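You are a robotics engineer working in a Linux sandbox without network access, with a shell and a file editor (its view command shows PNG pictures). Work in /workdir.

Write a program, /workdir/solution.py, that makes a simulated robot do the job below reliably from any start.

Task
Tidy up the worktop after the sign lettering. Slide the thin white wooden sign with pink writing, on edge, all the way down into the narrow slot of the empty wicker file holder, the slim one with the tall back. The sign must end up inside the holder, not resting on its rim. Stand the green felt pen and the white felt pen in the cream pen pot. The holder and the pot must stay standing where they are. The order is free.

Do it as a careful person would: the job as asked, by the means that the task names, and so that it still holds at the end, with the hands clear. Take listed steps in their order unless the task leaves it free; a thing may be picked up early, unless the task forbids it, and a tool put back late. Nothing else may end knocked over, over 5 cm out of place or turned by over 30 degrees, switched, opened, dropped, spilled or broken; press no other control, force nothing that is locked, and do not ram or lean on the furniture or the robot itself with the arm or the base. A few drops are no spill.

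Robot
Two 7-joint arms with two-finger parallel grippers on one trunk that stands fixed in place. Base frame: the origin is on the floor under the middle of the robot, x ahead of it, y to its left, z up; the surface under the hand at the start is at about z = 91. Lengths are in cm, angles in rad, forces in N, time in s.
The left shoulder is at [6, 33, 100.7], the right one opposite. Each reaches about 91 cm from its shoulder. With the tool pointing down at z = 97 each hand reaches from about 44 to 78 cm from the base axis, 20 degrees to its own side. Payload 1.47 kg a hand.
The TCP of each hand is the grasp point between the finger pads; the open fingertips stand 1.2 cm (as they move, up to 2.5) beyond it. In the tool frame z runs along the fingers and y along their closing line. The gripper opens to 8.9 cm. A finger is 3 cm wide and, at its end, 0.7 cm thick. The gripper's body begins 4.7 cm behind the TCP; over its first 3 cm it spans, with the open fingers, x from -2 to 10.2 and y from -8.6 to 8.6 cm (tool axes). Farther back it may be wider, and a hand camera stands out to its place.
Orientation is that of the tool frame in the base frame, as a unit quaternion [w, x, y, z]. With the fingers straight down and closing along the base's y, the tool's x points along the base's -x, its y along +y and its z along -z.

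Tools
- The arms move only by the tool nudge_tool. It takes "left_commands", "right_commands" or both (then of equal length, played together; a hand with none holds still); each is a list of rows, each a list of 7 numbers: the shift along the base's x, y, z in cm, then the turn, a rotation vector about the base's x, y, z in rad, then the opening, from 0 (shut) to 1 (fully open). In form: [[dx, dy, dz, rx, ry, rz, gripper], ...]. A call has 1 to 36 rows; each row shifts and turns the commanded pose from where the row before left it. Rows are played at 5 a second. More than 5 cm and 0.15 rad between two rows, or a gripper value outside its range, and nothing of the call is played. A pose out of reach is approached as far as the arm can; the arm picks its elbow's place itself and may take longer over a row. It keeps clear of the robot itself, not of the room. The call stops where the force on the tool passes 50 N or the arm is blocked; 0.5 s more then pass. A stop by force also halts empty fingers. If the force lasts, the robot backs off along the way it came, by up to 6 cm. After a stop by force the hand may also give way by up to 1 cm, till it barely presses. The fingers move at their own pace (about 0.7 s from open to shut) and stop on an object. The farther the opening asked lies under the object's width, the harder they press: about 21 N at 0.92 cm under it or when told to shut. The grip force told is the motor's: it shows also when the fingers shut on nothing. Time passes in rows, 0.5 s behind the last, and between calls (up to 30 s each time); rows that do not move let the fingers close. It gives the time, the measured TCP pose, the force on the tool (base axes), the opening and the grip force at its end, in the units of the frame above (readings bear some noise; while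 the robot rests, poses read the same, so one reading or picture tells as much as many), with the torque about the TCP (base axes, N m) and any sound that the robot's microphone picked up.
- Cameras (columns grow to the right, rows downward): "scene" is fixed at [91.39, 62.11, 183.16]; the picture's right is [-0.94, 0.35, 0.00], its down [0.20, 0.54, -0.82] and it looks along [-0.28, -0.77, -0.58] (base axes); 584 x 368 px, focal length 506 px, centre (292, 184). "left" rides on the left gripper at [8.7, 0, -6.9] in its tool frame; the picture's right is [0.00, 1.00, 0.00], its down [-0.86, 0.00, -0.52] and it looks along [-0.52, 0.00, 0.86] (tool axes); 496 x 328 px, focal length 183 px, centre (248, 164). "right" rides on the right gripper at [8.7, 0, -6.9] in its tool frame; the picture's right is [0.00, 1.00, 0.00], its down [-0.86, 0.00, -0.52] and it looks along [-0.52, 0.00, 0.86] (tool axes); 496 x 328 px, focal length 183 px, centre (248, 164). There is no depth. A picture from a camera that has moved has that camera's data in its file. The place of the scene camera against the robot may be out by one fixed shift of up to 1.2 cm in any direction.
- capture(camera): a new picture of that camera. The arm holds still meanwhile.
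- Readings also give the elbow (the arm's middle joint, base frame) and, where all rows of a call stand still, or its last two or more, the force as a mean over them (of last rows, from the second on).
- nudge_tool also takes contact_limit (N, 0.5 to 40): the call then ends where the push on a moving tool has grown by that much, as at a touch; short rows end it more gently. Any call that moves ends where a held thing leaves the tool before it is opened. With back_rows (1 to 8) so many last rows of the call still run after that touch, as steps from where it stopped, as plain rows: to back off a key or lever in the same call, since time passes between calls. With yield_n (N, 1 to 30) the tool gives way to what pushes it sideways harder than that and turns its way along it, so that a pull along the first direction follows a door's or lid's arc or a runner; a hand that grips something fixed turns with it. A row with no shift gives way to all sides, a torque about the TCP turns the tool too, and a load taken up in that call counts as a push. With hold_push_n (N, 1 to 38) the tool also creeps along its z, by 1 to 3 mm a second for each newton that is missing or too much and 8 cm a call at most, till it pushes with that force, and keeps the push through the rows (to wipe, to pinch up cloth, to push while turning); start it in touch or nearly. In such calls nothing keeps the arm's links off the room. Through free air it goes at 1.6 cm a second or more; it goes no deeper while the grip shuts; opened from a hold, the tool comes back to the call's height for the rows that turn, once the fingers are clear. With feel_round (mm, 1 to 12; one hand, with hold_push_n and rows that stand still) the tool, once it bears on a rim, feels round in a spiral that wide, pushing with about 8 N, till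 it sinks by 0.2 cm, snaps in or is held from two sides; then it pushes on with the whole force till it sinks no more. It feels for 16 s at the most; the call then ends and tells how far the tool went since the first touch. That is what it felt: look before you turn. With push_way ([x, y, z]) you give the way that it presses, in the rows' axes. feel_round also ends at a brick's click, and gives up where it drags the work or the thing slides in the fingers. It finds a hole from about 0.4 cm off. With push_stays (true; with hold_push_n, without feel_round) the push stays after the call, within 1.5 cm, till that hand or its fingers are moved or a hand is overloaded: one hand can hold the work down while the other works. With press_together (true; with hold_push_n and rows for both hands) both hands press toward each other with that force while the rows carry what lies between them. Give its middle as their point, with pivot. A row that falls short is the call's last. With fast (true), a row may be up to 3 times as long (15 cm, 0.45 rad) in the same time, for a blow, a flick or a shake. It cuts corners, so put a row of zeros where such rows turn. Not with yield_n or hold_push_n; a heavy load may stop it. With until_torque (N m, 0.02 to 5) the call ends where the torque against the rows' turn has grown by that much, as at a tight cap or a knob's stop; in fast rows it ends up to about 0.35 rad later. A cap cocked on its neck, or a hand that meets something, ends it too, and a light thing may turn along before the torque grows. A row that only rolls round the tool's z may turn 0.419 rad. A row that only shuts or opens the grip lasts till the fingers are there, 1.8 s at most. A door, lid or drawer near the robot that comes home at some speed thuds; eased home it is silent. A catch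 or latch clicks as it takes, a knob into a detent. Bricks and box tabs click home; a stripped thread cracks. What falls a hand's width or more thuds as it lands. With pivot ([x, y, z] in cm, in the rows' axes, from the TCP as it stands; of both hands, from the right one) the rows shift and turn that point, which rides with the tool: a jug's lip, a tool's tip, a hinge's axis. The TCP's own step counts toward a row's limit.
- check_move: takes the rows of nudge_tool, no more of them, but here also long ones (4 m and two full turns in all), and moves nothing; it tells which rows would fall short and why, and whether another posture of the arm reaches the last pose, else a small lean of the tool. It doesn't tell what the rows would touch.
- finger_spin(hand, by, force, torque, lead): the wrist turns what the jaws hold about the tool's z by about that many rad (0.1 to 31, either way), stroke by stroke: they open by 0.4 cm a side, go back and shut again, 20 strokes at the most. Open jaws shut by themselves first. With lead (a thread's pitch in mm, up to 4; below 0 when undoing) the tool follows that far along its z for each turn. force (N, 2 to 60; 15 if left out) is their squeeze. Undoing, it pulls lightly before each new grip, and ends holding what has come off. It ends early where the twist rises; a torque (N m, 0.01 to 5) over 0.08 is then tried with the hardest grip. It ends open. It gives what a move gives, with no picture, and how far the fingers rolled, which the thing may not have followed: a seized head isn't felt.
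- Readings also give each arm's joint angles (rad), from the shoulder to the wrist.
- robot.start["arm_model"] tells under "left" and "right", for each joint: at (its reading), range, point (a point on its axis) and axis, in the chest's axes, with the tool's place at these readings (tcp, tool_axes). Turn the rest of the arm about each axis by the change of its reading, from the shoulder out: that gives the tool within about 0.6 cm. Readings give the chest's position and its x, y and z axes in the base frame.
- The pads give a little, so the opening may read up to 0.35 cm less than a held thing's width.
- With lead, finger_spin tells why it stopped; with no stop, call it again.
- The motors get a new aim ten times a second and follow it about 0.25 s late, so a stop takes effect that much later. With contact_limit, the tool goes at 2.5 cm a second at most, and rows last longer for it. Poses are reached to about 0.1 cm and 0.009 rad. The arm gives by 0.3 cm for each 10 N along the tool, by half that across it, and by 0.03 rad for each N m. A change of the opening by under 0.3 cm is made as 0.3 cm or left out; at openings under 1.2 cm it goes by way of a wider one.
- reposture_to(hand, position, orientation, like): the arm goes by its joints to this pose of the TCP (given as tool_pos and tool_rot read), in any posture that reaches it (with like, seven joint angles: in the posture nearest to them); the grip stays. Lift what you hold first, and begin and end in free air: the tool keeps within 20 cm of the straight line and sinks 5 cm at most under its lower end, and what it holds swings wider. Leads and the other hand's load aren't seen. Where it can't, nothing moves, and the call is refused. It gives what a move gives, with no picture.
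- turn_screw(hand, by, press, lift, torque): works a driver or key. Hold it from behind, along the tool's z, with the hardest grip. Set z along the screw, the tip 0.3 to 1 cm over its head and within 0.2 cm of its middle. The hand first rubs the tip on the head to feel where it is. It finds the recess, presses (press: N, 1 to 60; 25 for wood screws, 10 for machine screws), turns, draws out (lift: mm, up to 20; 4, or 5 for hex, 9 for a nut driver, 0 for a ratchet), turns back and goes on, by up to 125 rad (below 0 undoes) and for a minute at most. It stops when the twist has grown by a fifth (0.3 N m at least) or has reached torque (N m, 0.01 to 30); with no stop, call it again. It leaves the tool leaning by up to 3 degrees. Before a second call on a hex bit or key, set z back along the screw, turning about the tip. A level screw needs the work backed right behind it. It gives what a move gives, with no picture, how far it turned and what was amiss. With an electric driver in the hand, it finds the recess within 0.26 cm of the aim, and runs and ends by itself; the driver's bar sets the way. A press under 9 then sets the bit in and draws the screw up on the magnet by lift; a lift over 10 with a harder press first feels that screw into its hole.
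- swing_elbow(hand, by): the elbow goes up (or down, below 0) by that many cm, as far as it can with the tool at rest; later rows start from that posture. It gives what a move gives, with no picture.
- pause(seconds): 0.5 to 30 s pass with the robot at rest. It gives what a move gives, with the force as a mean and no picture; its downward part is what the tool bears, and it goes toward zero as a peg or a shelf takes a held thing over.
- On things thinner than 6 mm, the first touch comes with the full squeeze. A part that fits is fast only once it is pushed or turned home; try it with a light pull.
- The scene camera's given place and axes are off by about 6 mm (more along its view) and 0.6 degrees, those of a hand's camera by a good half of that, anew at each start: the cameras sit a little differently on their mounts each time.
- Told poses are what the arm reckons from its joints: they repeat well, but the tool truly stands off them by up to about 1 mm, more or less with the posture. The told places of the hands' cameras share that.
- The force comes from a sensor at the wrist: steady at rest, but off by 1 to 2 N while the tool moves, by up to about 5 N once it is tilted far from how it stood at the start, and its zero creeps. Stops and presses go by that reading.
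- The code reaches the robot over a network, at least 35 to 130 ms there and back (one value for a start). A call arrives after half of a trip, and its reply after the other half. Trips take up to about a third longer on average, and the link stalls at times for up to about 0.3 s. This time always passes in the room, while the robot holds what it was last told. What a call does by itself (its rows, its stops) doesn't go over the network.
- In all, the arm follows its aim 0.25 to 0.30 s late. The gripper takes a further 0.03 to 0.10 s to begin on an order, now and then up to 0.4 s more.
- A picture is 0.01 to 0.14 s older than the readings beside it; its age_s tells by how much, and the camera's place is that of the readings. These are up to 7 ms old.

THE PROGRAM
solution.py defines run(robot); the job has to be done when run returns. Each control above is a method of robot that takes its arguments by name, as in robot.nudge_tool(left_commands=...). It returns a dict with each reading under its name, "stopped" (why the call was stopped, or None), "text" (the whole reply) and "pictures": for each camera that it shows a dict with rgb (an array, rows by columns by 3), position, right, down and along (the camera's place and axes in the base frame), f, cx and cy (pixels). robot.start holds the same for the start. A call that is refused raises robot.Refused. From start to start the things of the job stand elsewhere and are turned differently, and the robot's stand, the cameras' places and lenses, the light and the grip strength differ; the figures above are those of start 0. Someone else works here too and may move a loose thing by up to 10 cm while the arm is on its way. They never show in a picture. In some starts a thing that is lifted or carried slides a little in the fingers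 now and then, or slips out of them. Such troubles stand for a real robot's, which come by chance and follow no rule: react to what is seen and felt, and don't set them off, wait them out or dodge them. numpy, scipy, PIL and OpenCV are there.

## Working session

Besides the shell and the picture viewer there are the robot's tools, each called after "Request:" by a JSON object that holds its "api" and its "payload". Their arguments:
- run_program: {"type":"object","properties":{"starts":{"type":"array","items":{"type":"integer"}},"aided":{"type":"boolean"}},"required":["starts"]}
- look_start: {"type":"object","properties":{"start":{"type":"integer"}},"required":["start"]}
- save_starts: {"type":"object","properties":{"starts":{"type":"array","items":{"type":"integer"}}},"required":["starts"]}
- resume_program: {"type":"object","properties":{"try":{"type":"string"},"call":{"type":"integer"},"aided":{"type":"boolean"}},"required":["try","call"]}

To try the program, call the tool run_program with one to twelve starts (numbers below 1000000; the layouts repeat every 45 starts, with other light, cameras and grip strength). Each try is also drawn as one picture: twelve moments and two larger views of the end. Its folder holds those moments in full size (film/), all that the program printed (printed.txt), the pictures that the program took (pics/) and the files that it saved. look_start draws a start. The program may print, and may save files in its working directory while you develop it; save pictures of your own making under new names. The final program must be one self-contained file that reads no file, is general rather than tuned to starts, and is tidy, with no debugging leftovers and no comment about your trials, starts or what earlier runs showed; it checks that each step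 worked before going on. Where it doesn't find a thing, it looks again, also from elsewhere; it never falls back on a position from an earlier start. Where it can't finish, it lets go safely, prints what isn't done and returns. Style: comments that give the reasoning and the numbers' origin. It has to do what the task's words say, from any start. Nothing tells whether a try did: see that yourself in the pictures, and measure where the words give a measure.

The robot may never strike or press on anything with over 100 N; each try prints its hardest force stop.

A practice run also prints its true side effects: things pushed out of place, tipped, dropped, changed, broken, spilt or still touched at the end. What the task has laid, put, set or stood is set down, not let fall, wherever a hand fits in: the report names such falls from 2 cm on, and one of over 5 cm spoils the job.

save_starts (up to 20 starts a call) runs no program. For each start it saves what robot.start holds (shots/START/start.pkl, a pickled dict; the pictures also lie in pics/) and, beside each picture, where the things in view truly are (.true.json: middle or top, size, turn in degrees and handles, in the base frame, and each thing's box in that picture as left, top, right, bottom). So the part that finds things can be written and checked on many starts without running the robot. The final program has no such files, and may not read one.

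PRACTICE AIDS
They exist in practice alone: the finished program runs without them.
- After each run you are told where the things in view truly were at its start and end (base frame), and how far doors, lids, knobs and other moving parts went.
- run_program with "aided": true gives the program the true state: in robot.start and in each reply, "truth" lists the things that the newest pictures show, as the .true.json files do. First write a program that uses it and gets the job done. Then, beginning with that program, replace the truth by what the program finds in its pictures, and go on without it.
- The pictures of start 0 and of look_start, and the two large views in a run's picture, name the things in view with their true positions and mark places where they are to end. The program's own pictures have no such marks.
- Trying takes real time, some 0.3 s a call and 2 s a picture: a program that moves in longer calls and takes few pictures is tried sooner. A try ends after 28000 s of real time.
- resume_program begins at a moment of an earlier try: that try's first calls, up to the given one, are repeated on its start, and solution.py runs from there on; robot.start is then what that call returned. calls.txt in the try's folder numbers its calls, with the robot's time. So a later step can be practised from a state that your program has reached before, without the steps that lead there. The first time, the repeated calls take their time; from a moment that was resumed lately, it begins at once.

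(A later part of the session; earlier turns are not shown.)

```bash
cd /workdir; ls dev/src; wc -l dev/src/*; cat dev/mk.sh; ls runs | tail -30
```

```text
a_core.py
b_view.py
c_things.py
d_plan.py
e_robot.py
f_scene.py
g_job.py
x_survey.py
z_dev.py
  264 dev/src/a_core.py
  120 dev/src/b_view.py
  246 dev/src/c_things.py
  294 dev/src/d_plan.py
   87 dev/src/e_robot.py
  257 dev/src/f_scene.py
  363 dev/src/g_job.py
   36 dev/src/x_survey.py
   62 dev/src/z_dev.py
 1729 total
#!/bin/sh
cd /workdir; cat dev/src/[a-w]_*.py dev/src/z_dev.py $1 > solution.py; python -c "import ast;ast.parse(open('solution.py').read())" && (python -m pyflakes solution.py 2>/dev/null | head)
028_start17
028_start18
029_start11
029_start13
029_start18
029_start20
029_start22
029_start28
029_start38
029_start42
030_start24
030_start29
030_start31
030_start33
030_start35
030_start36
030_start38
030_start39
030_start41
030_start43
030_start44
030_start57
031_start45
031_start46
031_start47
031_start49
031_start50
031_start52
031_start54
031_start55
```

```bash
cd /workdir; cat dev/src/a_core.py dev/src/b_view.py
```

```text
import itertools
from collections import Counter, namedtuple

import cv2
import numpy as np
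from scipy.ndimage import distance_transform_edt, map_coordinates
from scipy.optimize import least_squares
from scipy.sparse.csgraph import dijkstra
from scipy.spatial import KDTree
from scipy.spatial.transform import Rotation

TOP = 91.0  # height of the worktop
HANDS = ("left", "right")
OTHER = {"left": "right", "right": "left"}
X, Y, Z = 0, 1, 2


class Trouble(Exception):
    """A step did not work out; the message says what was seen or felt."""


class Stuck(Trouble):
    """There is nothing to try as things stand."""


# ---------------------------------------------------------------- frames
# A pose is a 4 x 4 matrix (cm). Leading array axes hold many poses at once.

def shift(v):
    v = np.asarray(v, float)
    pose = np.zeros(v.shape[:-1] + (4, 4)) + np.eye(4)
    pose[..., :3, 3] = v
    return pose


def turn(axis, angle):
    angle = np.asarray(angle, float)
    pose = np.zeros(angle.shape + (4, 4)) + np.eye(4)
    i, j = (axis + 1) % 3, (axis + 2) % 3
    pose[..., i, i] = pose[..., j, j] = np.cos(angle)
    pose[..., j, i] = np.sin(angle)
    pose[..., i, j] = -np.sin(angle)
    return pose


def twist(six):
    """The pose that shifts by six[:3] and turns by the rotation vector six[3:]."""
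    pose = shift(six[:3])
    pose[:3, :3] = Rotation.from_rotvec(six[3:]).as_matrix()
    return pose


def inverse(pose):
    return np.linalg.inv(pose)


def place(pose, points):
    """Points given in a pose's own axes, in the axes that the pose is given in."""
    return np.asarray(points, float) @ np.swapaxes(pose[..., :3, :3], -1, -2) + pose[..., None, :3, 3]


def unit(v):
    v = np.asarray(v, float)
    return v / np.maximum(np.linalg.norm(v, axis=-1, keepdims=True), 1e-9)


def difference(start, end):
    """Shift and rotation vector, in base axes, that lead from one pose to another."""
    spin = Rotation.from_matrix(end[..., :3, :3] @ np.swapaxes(start[..., :3, :3], -1, -2))
    return end[..., :3, 3] - start[..., :3, 3], spin.as_rotvec()


def apart(a, b):
    """The distance and the angle between two poses."""
    return tuple(np.linalg.norm(part, axis=-1) for part in difference(a, b))


def raised(pose, height):
    return shift((0, 0, height)) @ pose


def aim(position, z, y):
    """The pose at a position whose z axis is z and whose y axis is nearest to y."""
    z = unit(z)
    x = unit(np.cross(y, z))
    pose = shift(position)
    pose[:3, :3] = np.stack([x, np.cross(z, x), z], 1)
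    return pose


def box(pose, low, high):
    """An obstacle: the matrix that takes base points to its middle, and its half sizes."""
    low, high = np.array(low, float), np.array(high, float)
    return inverse(pose @ shift((low + high) / 2)), (high - low) / 2


def box_gap(obstacle, points):
    """Distance of points from a box, below zero inside it."""
    to_box, half = obstacle
    out = np.abs(points @ to_box[:3, :3].T + to_box[:3, 3]) - half
    beyond = np.maximum(out, 0)
    deepest = np.maximum(np.maximum(out[..., X], out[..., Y]), out[..., Z])
    return np.sqrt(np.einsum("...i,...i", beyond, beyond)) + np.minimum(deepest, 0)


# ---------------------------------------------------------------- the arms
# Link lengths as in robot.start["arm_model"]; the left arm counts its odd joints backward.
SHOULDER = {"left": np.array([6.0, 33.0, 100.7]), "right": np.array([6.0, -33.0, 100.7])}
SENSE = {"left": np.array([-1.0, 1, -1, 1, -1, 1, -1]), "right": np.ones(7)}
UPPER, FORE, WRIST = np.array([5.25, 0, 29.3]), np.array([-7.75, 0, 34.25]), np.array([-7.6, 0, 24.7])
NONE = np.zeros(3)
CHAIN = ((NONE, Z), (NONE, Y), (NONE, Z), (UPPER, Y), (FORE, Z), (NONE, Y), (WRIST, Z))
# Joint ranges used here. They end short of the stops, of the straight elbow (0.4)
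# and of the bends at which the hand would meet its own arm.
Q_LOW = np.array([-2.9, -1.9, -2.9, 0.58, -2.9, -1.45, -2.85])
Q_HIGH = np.array([2.9, 1.9, 2.9, 2.75, 2.9, 2.6, 2.85])
FULL_OPEN = 8.88

# Balls (x, y, z, radius) that cover the links, keyed by the joint whose frame they ride in.
# They are sized on pictures of the robot and err on the large side.
LINK_BALLS = {
    2: np.array([(0, 0, 9, 10.5), (0, 0, 16, 9), (1.5, 0, 23, 8)]),
    3: np.array([(0, 0, 0, 9.5), (-5, 0, 5, 8.5), (-7.75, 0, 12, 6), (-7.75, 0, 17, 6),
                 (-7.75, 0, 22, 6.5), (-7.75, 0, 28, 7)]),
    5: np.array([(0, 0, 0, 7.3), (-3.5, 0, 1, 6.3), (-7.6, 0, -0.5, 5.3), (-7.6, 0, 4, 5)]),
}
# The same links and the hand as boxes, for the arm that stands still.
LINK_BOXES = {2: ((-9, -11, -8), (12, 11, 36)), 3: ((-14, -9, -7), (6, 9, 40)),
              5: ((-13, -8, -7), (6, 8, 10)), 6: ((-11.5, -8.7, -16), (6, 8.7, 2.5))}
MAST = box(np.eye(4), (-15, -5, 70), (-5, 5, 200))  # the post between the shoulders


def joint_frames(hand, q):
    q = np.asarray(q, float) * SENSE[hand]
    frames, pose = [], shift(SHOULDER[hand])
    for i, (offset, axis) in enumerate(CHAIN):
        pose = pose @ shift(offset) @ turn(axis, q[..., i])
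        frames.append(pose)
    return frames


def tool_at(hand, q):
    return joint_frames(hand, q)[6] @ turn(Z, np.pi)


def postures(hand, pose, count=58):
    """All joint angles that reach a tool pose, easiest first, for `count` angles of the last joint.

    That angle fixes the wrist, the wrist's distance fixes the elbow's bend, and the
    remaining joints follow with two choices each at wrist and shoulder.
    """
    q7 = np.linspace(Q_LOW[6], Q_HIGH[6], count)
    wrist = pose @ turn(Z, np.pi - q7) @ shift(-WRIST)
    home = place(inverse(wrist), [SHOULDER[hand]])[:, 0]
    a, b = np.linalg.norm(UPPER), np.linalg.norm(FORE)
    cosine = ((home ** 2).sum(1) - a * a - b * b) / (2 * a * b)
    q4 = np.arccos(np.clip(cosine, -1, 1)) + np.arccos(UPPER @ FORE / (a * b))
    back = -FORE - place(turn(Y, -q4), [UPPER])[:, 0]
    ratio = back[:, Z] / np.hypot(home[:, X], home[:, Z])
    solved = (np.abs(cosine) < 1) & (np.abs(ratio) < 1)
    found = [np.zeros((0, 7))]
    for bend in (1, -1) if solved.any() else ():
        q6 = bend * np.arccos(np.clip(ratio, -1, 1)) - np.arctan2(home[:, X], home[:, Z])
        bent = place(turn(Y, q6), home[:, None])[:, 0]
        q5 = np.arctan2(back[:, Y], back[:, X]) - np.arctan2(bent[:, Y], bent[:, X])
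        upper = wrist @ turn(Y, -q6) @ turn(Z, -q5) @ turn(Y, -q4)
        for lean in (1, -1):
            q1 = np.arctan2(lean * upper[:, 1, 2], lean * upper[:, 0, 2])
            q2 = lean * np.arccos(np.clip(upper[:, 2, 2], -1, 1))
            q3 = np.arctan2(lean * upper[:, 2, 1], -lean * upper[:, 2, 0])
            q = np.stack([q1, q2, q3, q4, q5, q6, q7], 1)
            q = ((q + np.pi) % (2 * np.pi) - np.pi) * SENSE[hand]
            found.append(q[solved & in_range(q)])
    found = np.concatenate(found)
    return found[np.argsort(strain(found))]


def stretch(hand, tools):
    """The least distance from shoulder to wrist with which tool poses can be reached."""
    home = place(inverse(tools), [SHOULDER[hand]])[..., 0, :]
    return np.hypot(np.hypot(home[..., X], home[..., Y]) + WRIST[X], home[..., Z] + WRIST[Z])


def in_range(q):
    return ((q >= Q_LOW) & (q <= Q_HIGH)).all(-1)


def strain(q):
    """How awkward a posture is: near the ends of the ranges, stretched, or twisted."""
    near_end = np.maximum(0.5 - np.minimum(q - Q_LOW, Q_HIGH - q), 0)
    straight_wrist = np.maximum(0.3 - np.abs(q[..., 5]), 0)
    twisted = q ** 2 @ np.array([0.25, 0.05, 0.3, 0, 0.1, 0, 0.05])
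    return 10 * (near_end ** 2).sum(-1) + 8 * straight_wrist ** 2 + twisted


def follow(hand, q, goal, steps):
    """The postures passed on a straight move to a pose, and whether it gets there.

    The controller takes the smallest joint change for each step, and so does this.
    """
    path = [q]
    for left in list(range(steps, 0, -1)) + [1]:
        frames = joint_frames(hand, q)
        tool = frames[6] @ turn(Z, np.pi)
        error = np.concatenate(difference(tool, goal), -1) / left
        axes = np.stack([f[..., :3, axis] for f, (_, axis) in zip(frames, CHAIN)], -2) * SENSE[hand][:, None]
        levers = tool[..., None, :3, 3] - np.stack([f[..., :3, 3] for f in frames], -2)
        effect = np.concatenate([np.cross(axes, levers), axes], -1)
        square = np.swapaxes(effect, -1, -2) @ effect + 1e-4 * np.eye(6)
        q = q + np.clip((effect @ np.linalg.solve(square, error[..., None]))[..., 0], -0.4, 0.4)
        path.append(q)
    path = np.stack(path, -2)
    distance, angle = apart(tool_at(hand, q), goal)
    return path, (distance < 0.1) & (angle < 0.01) & in_range(path[..., 1:, :]).all(-1)


def fingertip(width):
    """How far the fingertips stand beyond the TCP: they swing on 5.5 cm links."""
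    return np.sqrt(5.5 ** 2 - (width / 2 - 0.9) ** 2) - 3.0


def hand_balls(width):
    """Balls that cover fingers, links, body and camera, in the tool frame."""
    tip = fingertip(width)
    balls = [(0, 0, -16, 4.8), (9.2, 0, -7.7, 2.5), (6, 0, -10.5, 1.4), (-4.2, 0, -9.3, 2.9)]
    for side in (1, -1):
        balls += [(0, side * 2.4, -6, 3), (0, side * 2, -9.5, 3.6), (0, side * 1.7, -12.5, 4),
                  (0, side * (4.2 + 0.3 * width), tip - 7.3, 1.9), (0, side * (width / 2 + 1.8), tip - 5.9, 1.6)]
        # A finger is 0.7 cm thick for its last 1.8 cm, and 1.3 cm up to its link.
        for xs, out, back, radius in (((-1.05, 0, 1.05), 0.33, (0.5, 1.4), 0.5), ((-0.8, 0.8), 0.62, (2.4, 3.5), 0.75),
                                      ((-0.7, 0.7), 1.0, (4.7,), 0.95)):
            balls += [(x, side * (width / 2 + out), tip - z, radius) for x in xs for z in back]
    return np.array(balls)


def arm_balls(hand, q, on_tool):
    """Centres and radii of all balls of an arm; `on_tool` are those that ride with the tool."""
    frames = joint_frames(hand, q)
    parts = [(frames[i], balls) for i, balls in LINK_BALLS.items()]
    parts.append((frames[6] @ turn(Z, np.pi), on_tool))
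    return (np.concatenate([place(frame, balls[:, :3]) for frame, balls in parts], -2),
            np.concatenate([balls[:, 3] for _, balls in parts]))


def arm_boxes(hand, q):
    frames = joint_frames(hand, q)
    return [box(frames[i], *corners) for i, corners in LINK_BOXES.items()]


def clearance(hand, q, on_tool, obstacles):
    """Least gap between an arm and the obstacles, the mast and its own foot.

    Fingers have to come very near the worktop, so there each ball only has to
    stay off by a share of its size; one that does not makes the gap negative.
    """
    centres, radii = arm_balls(hand, q, on_tool)
    height = centres[..., Z] - 1.15 * radii - TOP
    gap = np.where(height < 0, height, np.inf)
    gap[..., 0] = np.inf  # the shoulder is behind the worktop's edge
    for obstacle in obstacles + [MAST]:
        gap = np.minimum(gap, box_gap(obstacle, centres) - radii)
    foot = box(shift(SHOULDER[hand]), (-10, -12, -30), (10, 12, 10))
    outer = slice(len(LINK_BALLS[2]) + len(LINK_BALLS[3]), None)
    return np.minimum(gap.min(-1), (box_gap(foot, centres[..., outer, :]) - radii[outer]).min(-1))


# ---------------------------------------------------------------- pictures

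class View:
    """One picture with its camera, and with the pixels that the robot covers marked."""

    def __init__(self, name, picture, mounts, robot_balls):
        self.name, self.mounts = name, mounts
        self.told = aim(picture["position"], picture["along"], picture["down"])
        self.focal, self.centre = picture["f"], np.array([picture["cx"], picture["cy"]])
        self.rgb = np.asarray(picture["rgb"], np.float32)
        self.grey = self.rgb.mean(2)
        self.size = np.array(self.grey.shape[::-1])
        self.robot = self._covered_by(*robot_balls)
        self.tints = {}

    def camera(self, mount=None):
        return self.told @ twist(self.mounts[self.name] if mount is None else mount)

    def project(self, points):
        """Pixel places of points; those behind the camera fall far outside the picture."""
        camera = self.camera()
        local = (points - camera[:3, 3]) @ camera[:3, :3]
        return self.centre + self.focal * local[..., :2] / np.maximum(local[..., 2:], 1e-3)

    def rays(self, pixels, mount=None):
        local = np.concatenate([(pixels - self.centre) / self.focal, np.ones(pixels.shape[:-1] + (1,))], -1)
        return unit(local @ self.camera(mount)[:3, :3].T)

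    def on_worktop(self, pixels, mount=None):
        eye, rays = self.camera(mount)[:3, 3], self.rays(pixels, mount)
        return eye[:2] + rays[..., :2] * (TOP - eye[Z]) / rays[..., 2:]

    def read(self, image, pixels, outside):
        """The nearest pixels' values, and `outside` beyond the picture's border."""
        index = np.clip(pixels, 0, self.size - 1).astype(int)
        within = (pixels[..., 0] > 1) & (pixels[..., 1] > 1)
        within &= (pixels[..., 0] < self.size[0] - 1) & (pixels[..., 1] < self.size[1] - 1)
        return np.where(within, image[index[..., 1], index[..., 0]], outside)

    def _covered_by(self, centres, radii):
        columns, rows = np.meshgrid(*[np.arange(1, n, 2.0) for n in self.size])
        offsets = centres - self.camera()[:3, 3]
        distance = np.linalg.norm(offsets, axis=1)
        seen = distance > radii + 1.5  # leaves out the camera's own housing
        widths = np.sqrt(1 - ((radii[seen] + 0.15) / distance[seen]) ** 2)
        covered = (self.rays(np.stack([columns, rows], -1)) @ unit(offsets[seen]).T > widths).any(-1)
        return cv2.resize(covered.astype(np.uint8), tuple(self.size), interpolation=cv2.INTER_NEAREST) > 0


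def floor_grid(step):
    """Points on the worktop's plane over all that the arms can reach."""
    x, y = np.meshgrid(np.arange(22, 104, step), np.arange(-78, 56, step), indexing="ij")
    return np.stack([x, y, np.full_like(x, TOP)], -1)


def speckle_matches(views):
    """Pairs of pixels in which two pictures show the same speckles of the worktop.

    Each picture is redrawn as if seen from straight above, where 6 cm patches of
    the pattern look alike and lie at most 2.6 cm apart.
    """
    step, half, reach = 0.2, 15, 13
    grid = floor_grid(step)
    flats = []
    for view in views:
        pixels = view.project(grid)
        log = np.log(view.grey + 10)
        flat = cv2.remap(log, (pixels - 0.5).astype(np.float32), None, cv2.INTER_CUBIC)
        fine = cv2.GaussianBlur(flat, (0, 0), 0.8) - cv2.GaussianBlur(flat, (0, 0), 3)
        bare = view.read(~view.robot & (cv2.blur(view.grey, (5, 5)) < 100), pixels, False)
        flats.append((fine, cv2.erode(bare.astype(np.uint8), np.ones((2 * half + 5,) * 2))))
    matches = []
    border = half + reach
    for a, b in itertools.combinations(range(len(views)), 2):
        (fine_a, bare_a), (fine_b, bare_b) = flats[a], flats[b]
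        pairs = []
        for i, j in itertools.product(*[range(border, n - border, 20) for n in fine_a.shape]):
            if not (bare_a[i, j] and bare_b[i, j]):
                continue
            likeness = cv2.matchTemplate(fine_b[i - border:i + border + 1, j - border:j + border + 1],
                                         fine_a[i - half:i + half + 1, j - half:j + half + 1], cv2.TM_CCOEFF_NORMED)
            m, n = np.unravel_index(likeness.argmax(), likeness.shape)
            if likeness[m, n] > 0.55 and 0 < m < 2 * reach and 0 < n < 2 * reach:
                moved = [m + summit(*likeness[m - 1:m + 2, n]) - reach, n + summit(*likeness[m, n - 1:n + 2]) - reach, 0]
                pairs.append((grid[i, j], grid[i, j] + step * np.array(moved)))
        if len(pairs) >= 4:
            pairs = np.array(pairs)
            matches.append((views[a], views[a].project(pairs[:, 0]), views[b], views[b].project(pairs[:, 1])))
    return matches


def summit(before, at, after):
    """Where the parabola through three evenly spaced values peaks, from the middle one."""
    return np.clip((after - before) / np.maximum(4 * at - 2 * before - 2 * after, 1e-9), -0.5, 0.5)


def calibrate(views, mounts):
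    """Finds how each camera really sits, since all must see each speckle at the same place.

    Returns the places of the speckles on which the cameras then agree.
    """
    matches = speckle_matches(views)
    names = list(mounts)
    # The stated errors: about 0.35 cm and 0.35 degrees on a hand, and more for the scene camera.
    spread = np.array([[1.2] * 3 + [0.011] * 3 if name == "scene" else [0.35] * 3 + [0.006] * 3 for name in names])

    def misfit(values):
        trial = dict(zip(names, values.reshape(-1, 6) * spread))
        apart = [a.on_worktop(in_a, trial[a.name]) - b.on_worktop(in_b, trial[b.name])
                 for a, in_a, b, in_b in matches]
        return np.concatenate([gap.ravel() / 0.15 for gap in apart] + [values])

    values = np.zeros(spread.size)
    for scale in (5.0, 1.0):
        values = least_squares(misfit, values, loss="cauchy", f_scale=scale).x
    mounts.update(zip(names, values.reshape(-1, 6) * spread))
    return np.concatenate([a.on_worktop(in_a)[np.linalg.norm(a.on_worktop(in_a) - b.on_worktop(in_b), axis=1) < 0.25]
                           for a, in_a, b, in_b in matches] + [np.zeros((0, 2))])
```

```bash
cd /workdir; cat dev/src/c_things.py
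```

```text
# ---------------------------------------------------------------- the things and how to find them

def oblong(x, y_low, y_high, z):
    return np.array([(x, y_low, z), (x, y_high, z), (-x, y_high, z), (-x, y_low, z)], float)


def rod(start, end, radius, sides):
    """A round bar as its two end rings."""
    start, end = np.array(start, float), np.array(end, float)
    angles = np.linspace(0, 2 * np.pi, sides, endpoint=False)
    ring = radius * np.stack([np.cos(angles), np.sin(angles), np.zeros(sides)], 1)
    return tuple(place(aim(point, end - start, (0.1, 1, 0)), ring) for point in (start, end))


class Shape:
    """A thing as convex solids, each spanned by two rings of corners, with points along its edges."""

    def __init__(self, solids, spacing, roughness):
        self.roughness = roughness  # cm by which the real outline wanders from the model's
        self.corners = [np.concatenate(rings) for rings in solids]
        self.planes, samples = [], []
        for low, high in solids:
            count, middle = len(low), (low + high).mean(0) / 2
            after = np.roll(np.arange(count), -1)
            normals = unit(np.vstack([np.cross(low[after] - low, high - low),
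                                      [np.cross(ring[1] - ring[0], ring[2] - ring[1]) for ring in (low, high)]]))
            anchors = np.vstack([low, low[0], high[0]])
            normals *= np.sign(((anchors - middle) * normals).sum(1))[:, None]
            self.planes.append((normals, (anchors * normals).sum(1)))
            for i, j in enumerate(after):
                for a, b, face in ((low[i], low[j], count), (high[i], high[j], count + 1), (low[j], high[j], j)):
                    parts = max(1, round(np.linalg.norm(b - a) / spacing))
                    samples += [(a + (b - a) * (k + 0.5) / parts, unit(b - a), normals[i], normals[face], middle)
                                for k in range(parts)]
        self.samples = np.array(samples).swapaxes(0, 1)

    def gap(self, points):
        """About how far points lie outside the shape."""
        return np.min([(points @ normals.T - offsets).max(-1) for normals, offsets in self.planes], 0)

    def blocks(self, pose, eye, points):
        """Whether the shape stands between an eye and each of some points."""
        eye, points = place(inverse(pose), [eye])[0], place(inverse(pose), points)
        blocked = np.zeros(len(points), bool)
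        for normals, offsets in self.planes:
            rate = (points - eye) @ normals.T
            crossing = (offsets - normals @ eye) / np.where(rate == 0, 1e-9, rate)
            blocked |= np.where(rate < 0, crossing, 0).max(1) < np.where(rate < 0, 1, crossing).min(1).clip(max=1)
        return blocked

    def outline(self, pose, eye):
        """Points where the sight grazes the shape, the way outward there, and the half width behind them."""
        points, along, face_a, face_b, middles = self.samples
        sight = points - place(inverse(pose), [eye])
        grazed = (sight * face_a).sum(1) * (sight * face_b).sum(1) < 0
        outward = unit(np.cross(along, sight))[grazed]
        depth = ((points - middles)[grazed] * outward).sum(1)
        return place(pose, points[grazed]), (outward * np.sign(depth)[:, None]) @ pose[:3, :3].T, np.abs(depth)


# Sizes in cm, measured on the things. The sign's origin is the middle of its lower edge, with x
# along it. Its stiff cord hanger leans backward (+y) and ends in a narrow neck from KNEE to CROWN.
BOARD = (9.0, 0.3, 8.5)
ROOT, KNEE, CROWN = np.array([6.1, -0.07, 8.5]), np.array([1.18, 2.12, 13.65]), np.array([1.15, 3.3, 15.15])
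MIRRORED = np.array([-1, 1, 1])
CORD = [(ROOT, KNEE), (KNEE, CROWN), (CROWN, CROWN * MIRRORED),
        (CROWN * MIRRORED, KNEE * MIRRORED), (KNEE * MIRRORED, ROOT * MIRRORED)]
SIGN = Shape([tuple(oblong(BOARD[X], -BOARD[Y], BOARD[Y], z) for z in (0, BOARD[Z]))]
             + [rod(a, b, 0.17, 4) for a, b in CORD], 0.8, 0.03)
# The holder's origin is the middle of its foot; its slot runs along y toward the tall back.
RIM, BACK_TOP, HOLDER_FLOOR = 13.0, 30.0, 0.6
HOLDER = Shape([(oblong(4.6, -10.87, 10.87, 0), oblong(5.88, -12.08, 12.08, RIM)),
                (oblong(5.45, 8.7, 11.45, RIM), oblong(5.2, 8.65, 11.4, BACK_TOP))], 0.8, 0.2)
POT_RADIUS, POT_HEIGHT, POT_FLOOR = 4.1, 10.2, 0.4
POT = Shape([(rod(NONE, (0, 0, 1), 3.65, 24)[0], rod(NONE, (0, 0, POT_HEIGHT), POT_RADIUS, 24)[1])], 0.8, 0.05)
PEN_RADIUS, PEN_HALF = 0.55, 7.1  # a pen's origin is its middle, with z along it
PEN = Shape([rod((0, 0, -PEN_HALF), (0, 0, PEN_HALF), PEN_RADIUS, 8)], 0.8, 0.05)


def tint(view, colour):
    """How strongly each pixel shows a colour: 0 is not at all, 1 surely. "pale" is whatever outshines the worktop."""
    if colour not in view.tints:
        red, green, blue = cv2.split(view.rgb)
        if colour == "green":
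            strength = ((green - np.maximum(red, blue)) / (green + 20) - 0.04) / 0.25
        elif colour == "red":
            strength = ((red - np.maximum(green, blue)) / (red + 20) - 0.25) / 0.3
        elif colour == "bluer":
            strength = np.log((blue + 10) / (red + 10)) / 0.18
        else:
            below = view.read(np.where(view.robot, 255, red), view.project(floor_grid(2.0)), 255)
            dark = np.median(below[below < 90]) if (below < 90).any() else 40.0
            strength = (red - dark - 12) / (dark + 40)
        view.tints[colour] = strength.astype(np.float32)
    return view.tints[colour]


def hidden(view, things):
    """Pixels that the robot or any of the (shape, pose) pairs covers."""
    mask = view.robot.astype(np.uint8)
    for shape, pose in things:
        for corners in shape.corners:
            pixels = view.project(place(pose, corners))
            if np.abs(pixels).max() < 1e4:
                cv2.fillConvexPoly(mask, cv2.convexHull(np.round(16 * pixels - 8).astype(np.int32)), 1, shift=4)
    return mask > 0


def filled(views, colour, points, others):
    """How surely a thing of this colour fills each point: every picture that sees it has to agree."""
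    total, count = 0.0, 0.0
    for view in views:
        image = np.where(hidden(view, others), -1, cv2.blur(tint(view, colour).clip(0, 1), (2, 2), anchor=(0, 0)))
        value = view.read(image, view.project(points) - 0.5, -1)
        total, count = total + np.where(value >= 0, np.log(np.abs(value) + 0.1), 0), count + (value >= 0)
    return np.exp((total + 0.5 * np.log(0.1)) / (count + 0.5)) - 0.1


def missing(views, shape, colour, pose, others):
    """The largest share of a thing that any picture shows to be without its colour."""
    shares = []
    for view in views:
        points, outward, depth = shape.outline(pose, view.camera()[:3, 3])
        image = np.where(hidden(view, others), 1, cv2.dilate(tint(view, colour), np.ones((3, 3))))
        shares.append((view.read(image, view.project(points - outward * depth.clip(max=0.5)[:, None]), 1) < 0.3).mean())
    return max(shares)


def guesses(views, shape, colour, stance, others, near):
    """Likely poses of a thing that rests in a known stance on the worktop, turned any way.

    Level cuts through the thing must be filled, and a band round them empty.
    """
    step, heights, stance = 0.5, stance.heights, stance.pose
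    grid = floor_grid(step)
    allowed = np.linalg.norm(grid[..., :2] - near[:2, 3], axis=-1) < 12 if near is not None else True
    cuts = [filled(views, colour, grid + (0, 0, z), others).astype(np.float32) for z in heights]
    extent = np.ceil(np.linalg.norm(place(stance, np.concatenate(shape.corners))[:, :2], axis=1).max()) + 3
    x, y = np.meshgrid(*[np.arange(-extent, extent + step / 2, step)] * 2, indexing="ij")
    yaws = np.radians(np.arange(0, 360, 6) if extent > 8 else [0])
    scores = np.zeros((len(yaws),) + grid.shape[:2], np.float32)
    for score, yaw in zip(scores, yaws):
        for cut, z in zip(cuts, heights):
            gap = shape.gap(place(inverse(turn(Z, yaw) @ stance), np.stack([x, y, np.full_like(x, z)], -1)))
            inner, band = (gap < 0.15) & (gap > -2), (gap > 0.8) & (gap < 2.5)
            score += cv2.filter2D(cut, -1, inner / max(inner.sum(), 1) - band / band.sum())
    scores, poses = np.where(allowed, scores, -np.inf), []
    for _ in range(4):
        k, i, j = np.unravel_index(scores.argmax(), scores.shape)
        poses.append(shift(grid[i, j]) @ turn(Z, yaws[k]) @ stance)
        similar = np.cos(yaws - yaws[k]) > 0.9
        scores[similar, max(i - 6, 0):i + 7, max(j - 6, 0):j + 7] = -np.inf
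    return poses


def streaks(views, colour, lines, beside, vessel, others, in_sight):
    """How well each row of points in a vessel stands out in a colour from the strips `beside` cm to either side.

    Near 1 means that it does so wherever it is `in_sight` of an eye and not hidden by
    the other things; plain ground gives 0 or less.
    """
    total, count = 0.0, 0.0
    for view in views:
        image, eye = tint(view, colour), view.camera()[:3, 3]
        if colour == "white":  # has to be bluer than the cream or the wicker, where that is not overexposed
            walls = tint(view, "bluer")[hidden(view, [vessel]) & ~view.robot & (image > 0.8) & (view.rgb.max(2) < 245)]
            if len(walls) < 20:
                continue
            image = np.minimum(image, (tint(view, "bluer") - np.median(walls)) / 0.35)
        sideways = unit(np.cross(lines[:, -1:] - lines[:, :1], eye - lines))
        pixels = view.project(np.array([lines + side * sideways for side in (-beside, 0, beside)]))
        seen = in_sight(eye) & ~view.read(hidden(view, others), pixels, True).any(0)
        left, middle, right = view.read(image.clip(0, 1), pixels, 0)
        total = total + ((middle - (left + right) / 2) * seen).sum(1)
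        count = count + seen.sum(1)
    return (total + np.zeros(len(lines))) / (count + lines.shape[1])


def edges(view, shape, colour, pose, others, reach):
    """Searches across the outline, `reach` cm either way, for where the colour ends.

    Returns the visible outline points, their outward ways, the size of a pixel
    there, how far out the edge lies, and how clear it is.
    """
    eye = view.camera()[:3, 3]
    points, outward, depth = shape.outline(pose, eye)
    pixel = np.linalg.norm(points - eye, axis=1) / view.focal
    beside = points + outward * np.maximum(2.5 * pixel, 0.4)[:, None]
    free = ~view.read(hidden(view, [(shape, pose)]), view.project(beside), True)
    free &= ~view.read(view.robot, view.project(points), True)
    for other, at in others:
        free &= ~(other.blocks(at, eye, points) | other.blocks(at, eye, beside))
    backed = view.read(hidden(view, others), view.project(np.array([points, beside])), True).any(0)
    if colour == "pale":
        free &= ~backed
    points, outward, depth, pixel, backed = (part[free] for part in (points, outward, depth, pixel, backed))
    step = np.maximum(pixel / 2, reach / 12)
    offsets = step[:, None] * np.arange(-17, 18)
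    across = np.moveaxis(view.project(points[:, None] + offsets[..., None] * outward[:, None])[..., ::-1] - 0.5, -1, 0)
    profile = map_coordinates(tint(view, colour), across, order=1, mode="nearest")
    if colour == "white":  # in front of another pale thing, only its yellower hue tells the edge
        hue = map_coordinates(tint(view, "bluer"), across, order=1, mode="nearest")
        own = np.where(profile > 0.8, hue, -9).max(1, keepdims=True)
        profile[backed] = np.minimum(profile, hue - own + 1.4)[backed]
    weights = np.array([0.2, 0.25, 0.3, 0.25, 0, -0.25, -0.3, -0.25, -0.2])
    drop, raw_drop = np.lib.stride_tricks.sliding_window_view(np.array([profile.clip(0, 1), profile]), 9, 2) @ weights
    offsets = offsets[:, 4:-4]
    nearness = 1 - 0.4 * (offsets / np.maximum(reach, 3 * step)[:, None]) ** 2
    best = (drop * np.maximum(nearness, 0))[:, 1:-1].argmax(1) + 1
    rows = np.arange(len(best))
    clear = drop[rows, best]
    # Clipping picks the right edge, but shifts bright ones outward; the unclipped fall tells where it is.
    near = np.abs(offsets - offsets[rows, best, None]) <= 1.2 * pixel[:, None]
    best = np.where(near, raw_drop, -np.inf)[:, 1:-1].argmax(1) + 1
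    found = offsets[rows, best] + step * summit(*(raw_drop[rows, best + k] for k in (-1, 0, 1)))
    # A thing thinner than the blur of three pixels looks that wide.
    found -= np.maximum(1.5 * pixel - depth, 0) * 0.8
    return points, outward, pixel, found, clear


def fit(views, shape, colour, pose, others, freedom, pivot=None):
    """Moves a pose until the shape's outline lies on the pictures' edges.

    `freedom` gives the likely size of its shifts along and turns about the axes of
    `pivot`, by default the base axes at the thing's origin. Returns the pose, the share
    of the visible outline that has an edge under it, and that outline's point count.
    """
    pivot = shift(pose[:3, 3]) if pivot is None else pivot
    start, amounts = inverse(pivot) @ pose, np.zeros(6)
    for reach in (1.5, 1.0, 0.6, 0.4):
        points, outward, pixel, found, clear = map(np.concatenate, zip(
            *[edges(view, shape, colour, pose, others, reach) for view in views]))
        outward = outward @ pivot[:3, :3]
        levers = place(inverse(pivot), points) - (amounts * freedom)[:3]
        effect = np.hstack([outward, np.cross(levers, outward)]) * freedom
        wanted = found + effect @ amounts
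        noise = np.hypot(np.hypot(0.35 * pixel, shape.roughness), reach / 5)
        for _ in range(6):
            miss = wanted - effect @ amounts
            weight = np.clip(2.5 * clear - 0.25, 0, 1) / (noise ** 2 + miss ** 2 / 3) / 4
            amounts = np.linalg.solve(effect.T * weight @ effect + np.eye(6), effect.T * weight @ wanted)
        pose = pivot @ twist(amounts * freedom) @ start
    agree = (clear > 0.2) & (np.abs(wanted - effect @ amounts) < pixel + 2 * shape.roughness)
    return pose, agree.sum() / (len(agree) + 10), len(agree)
```

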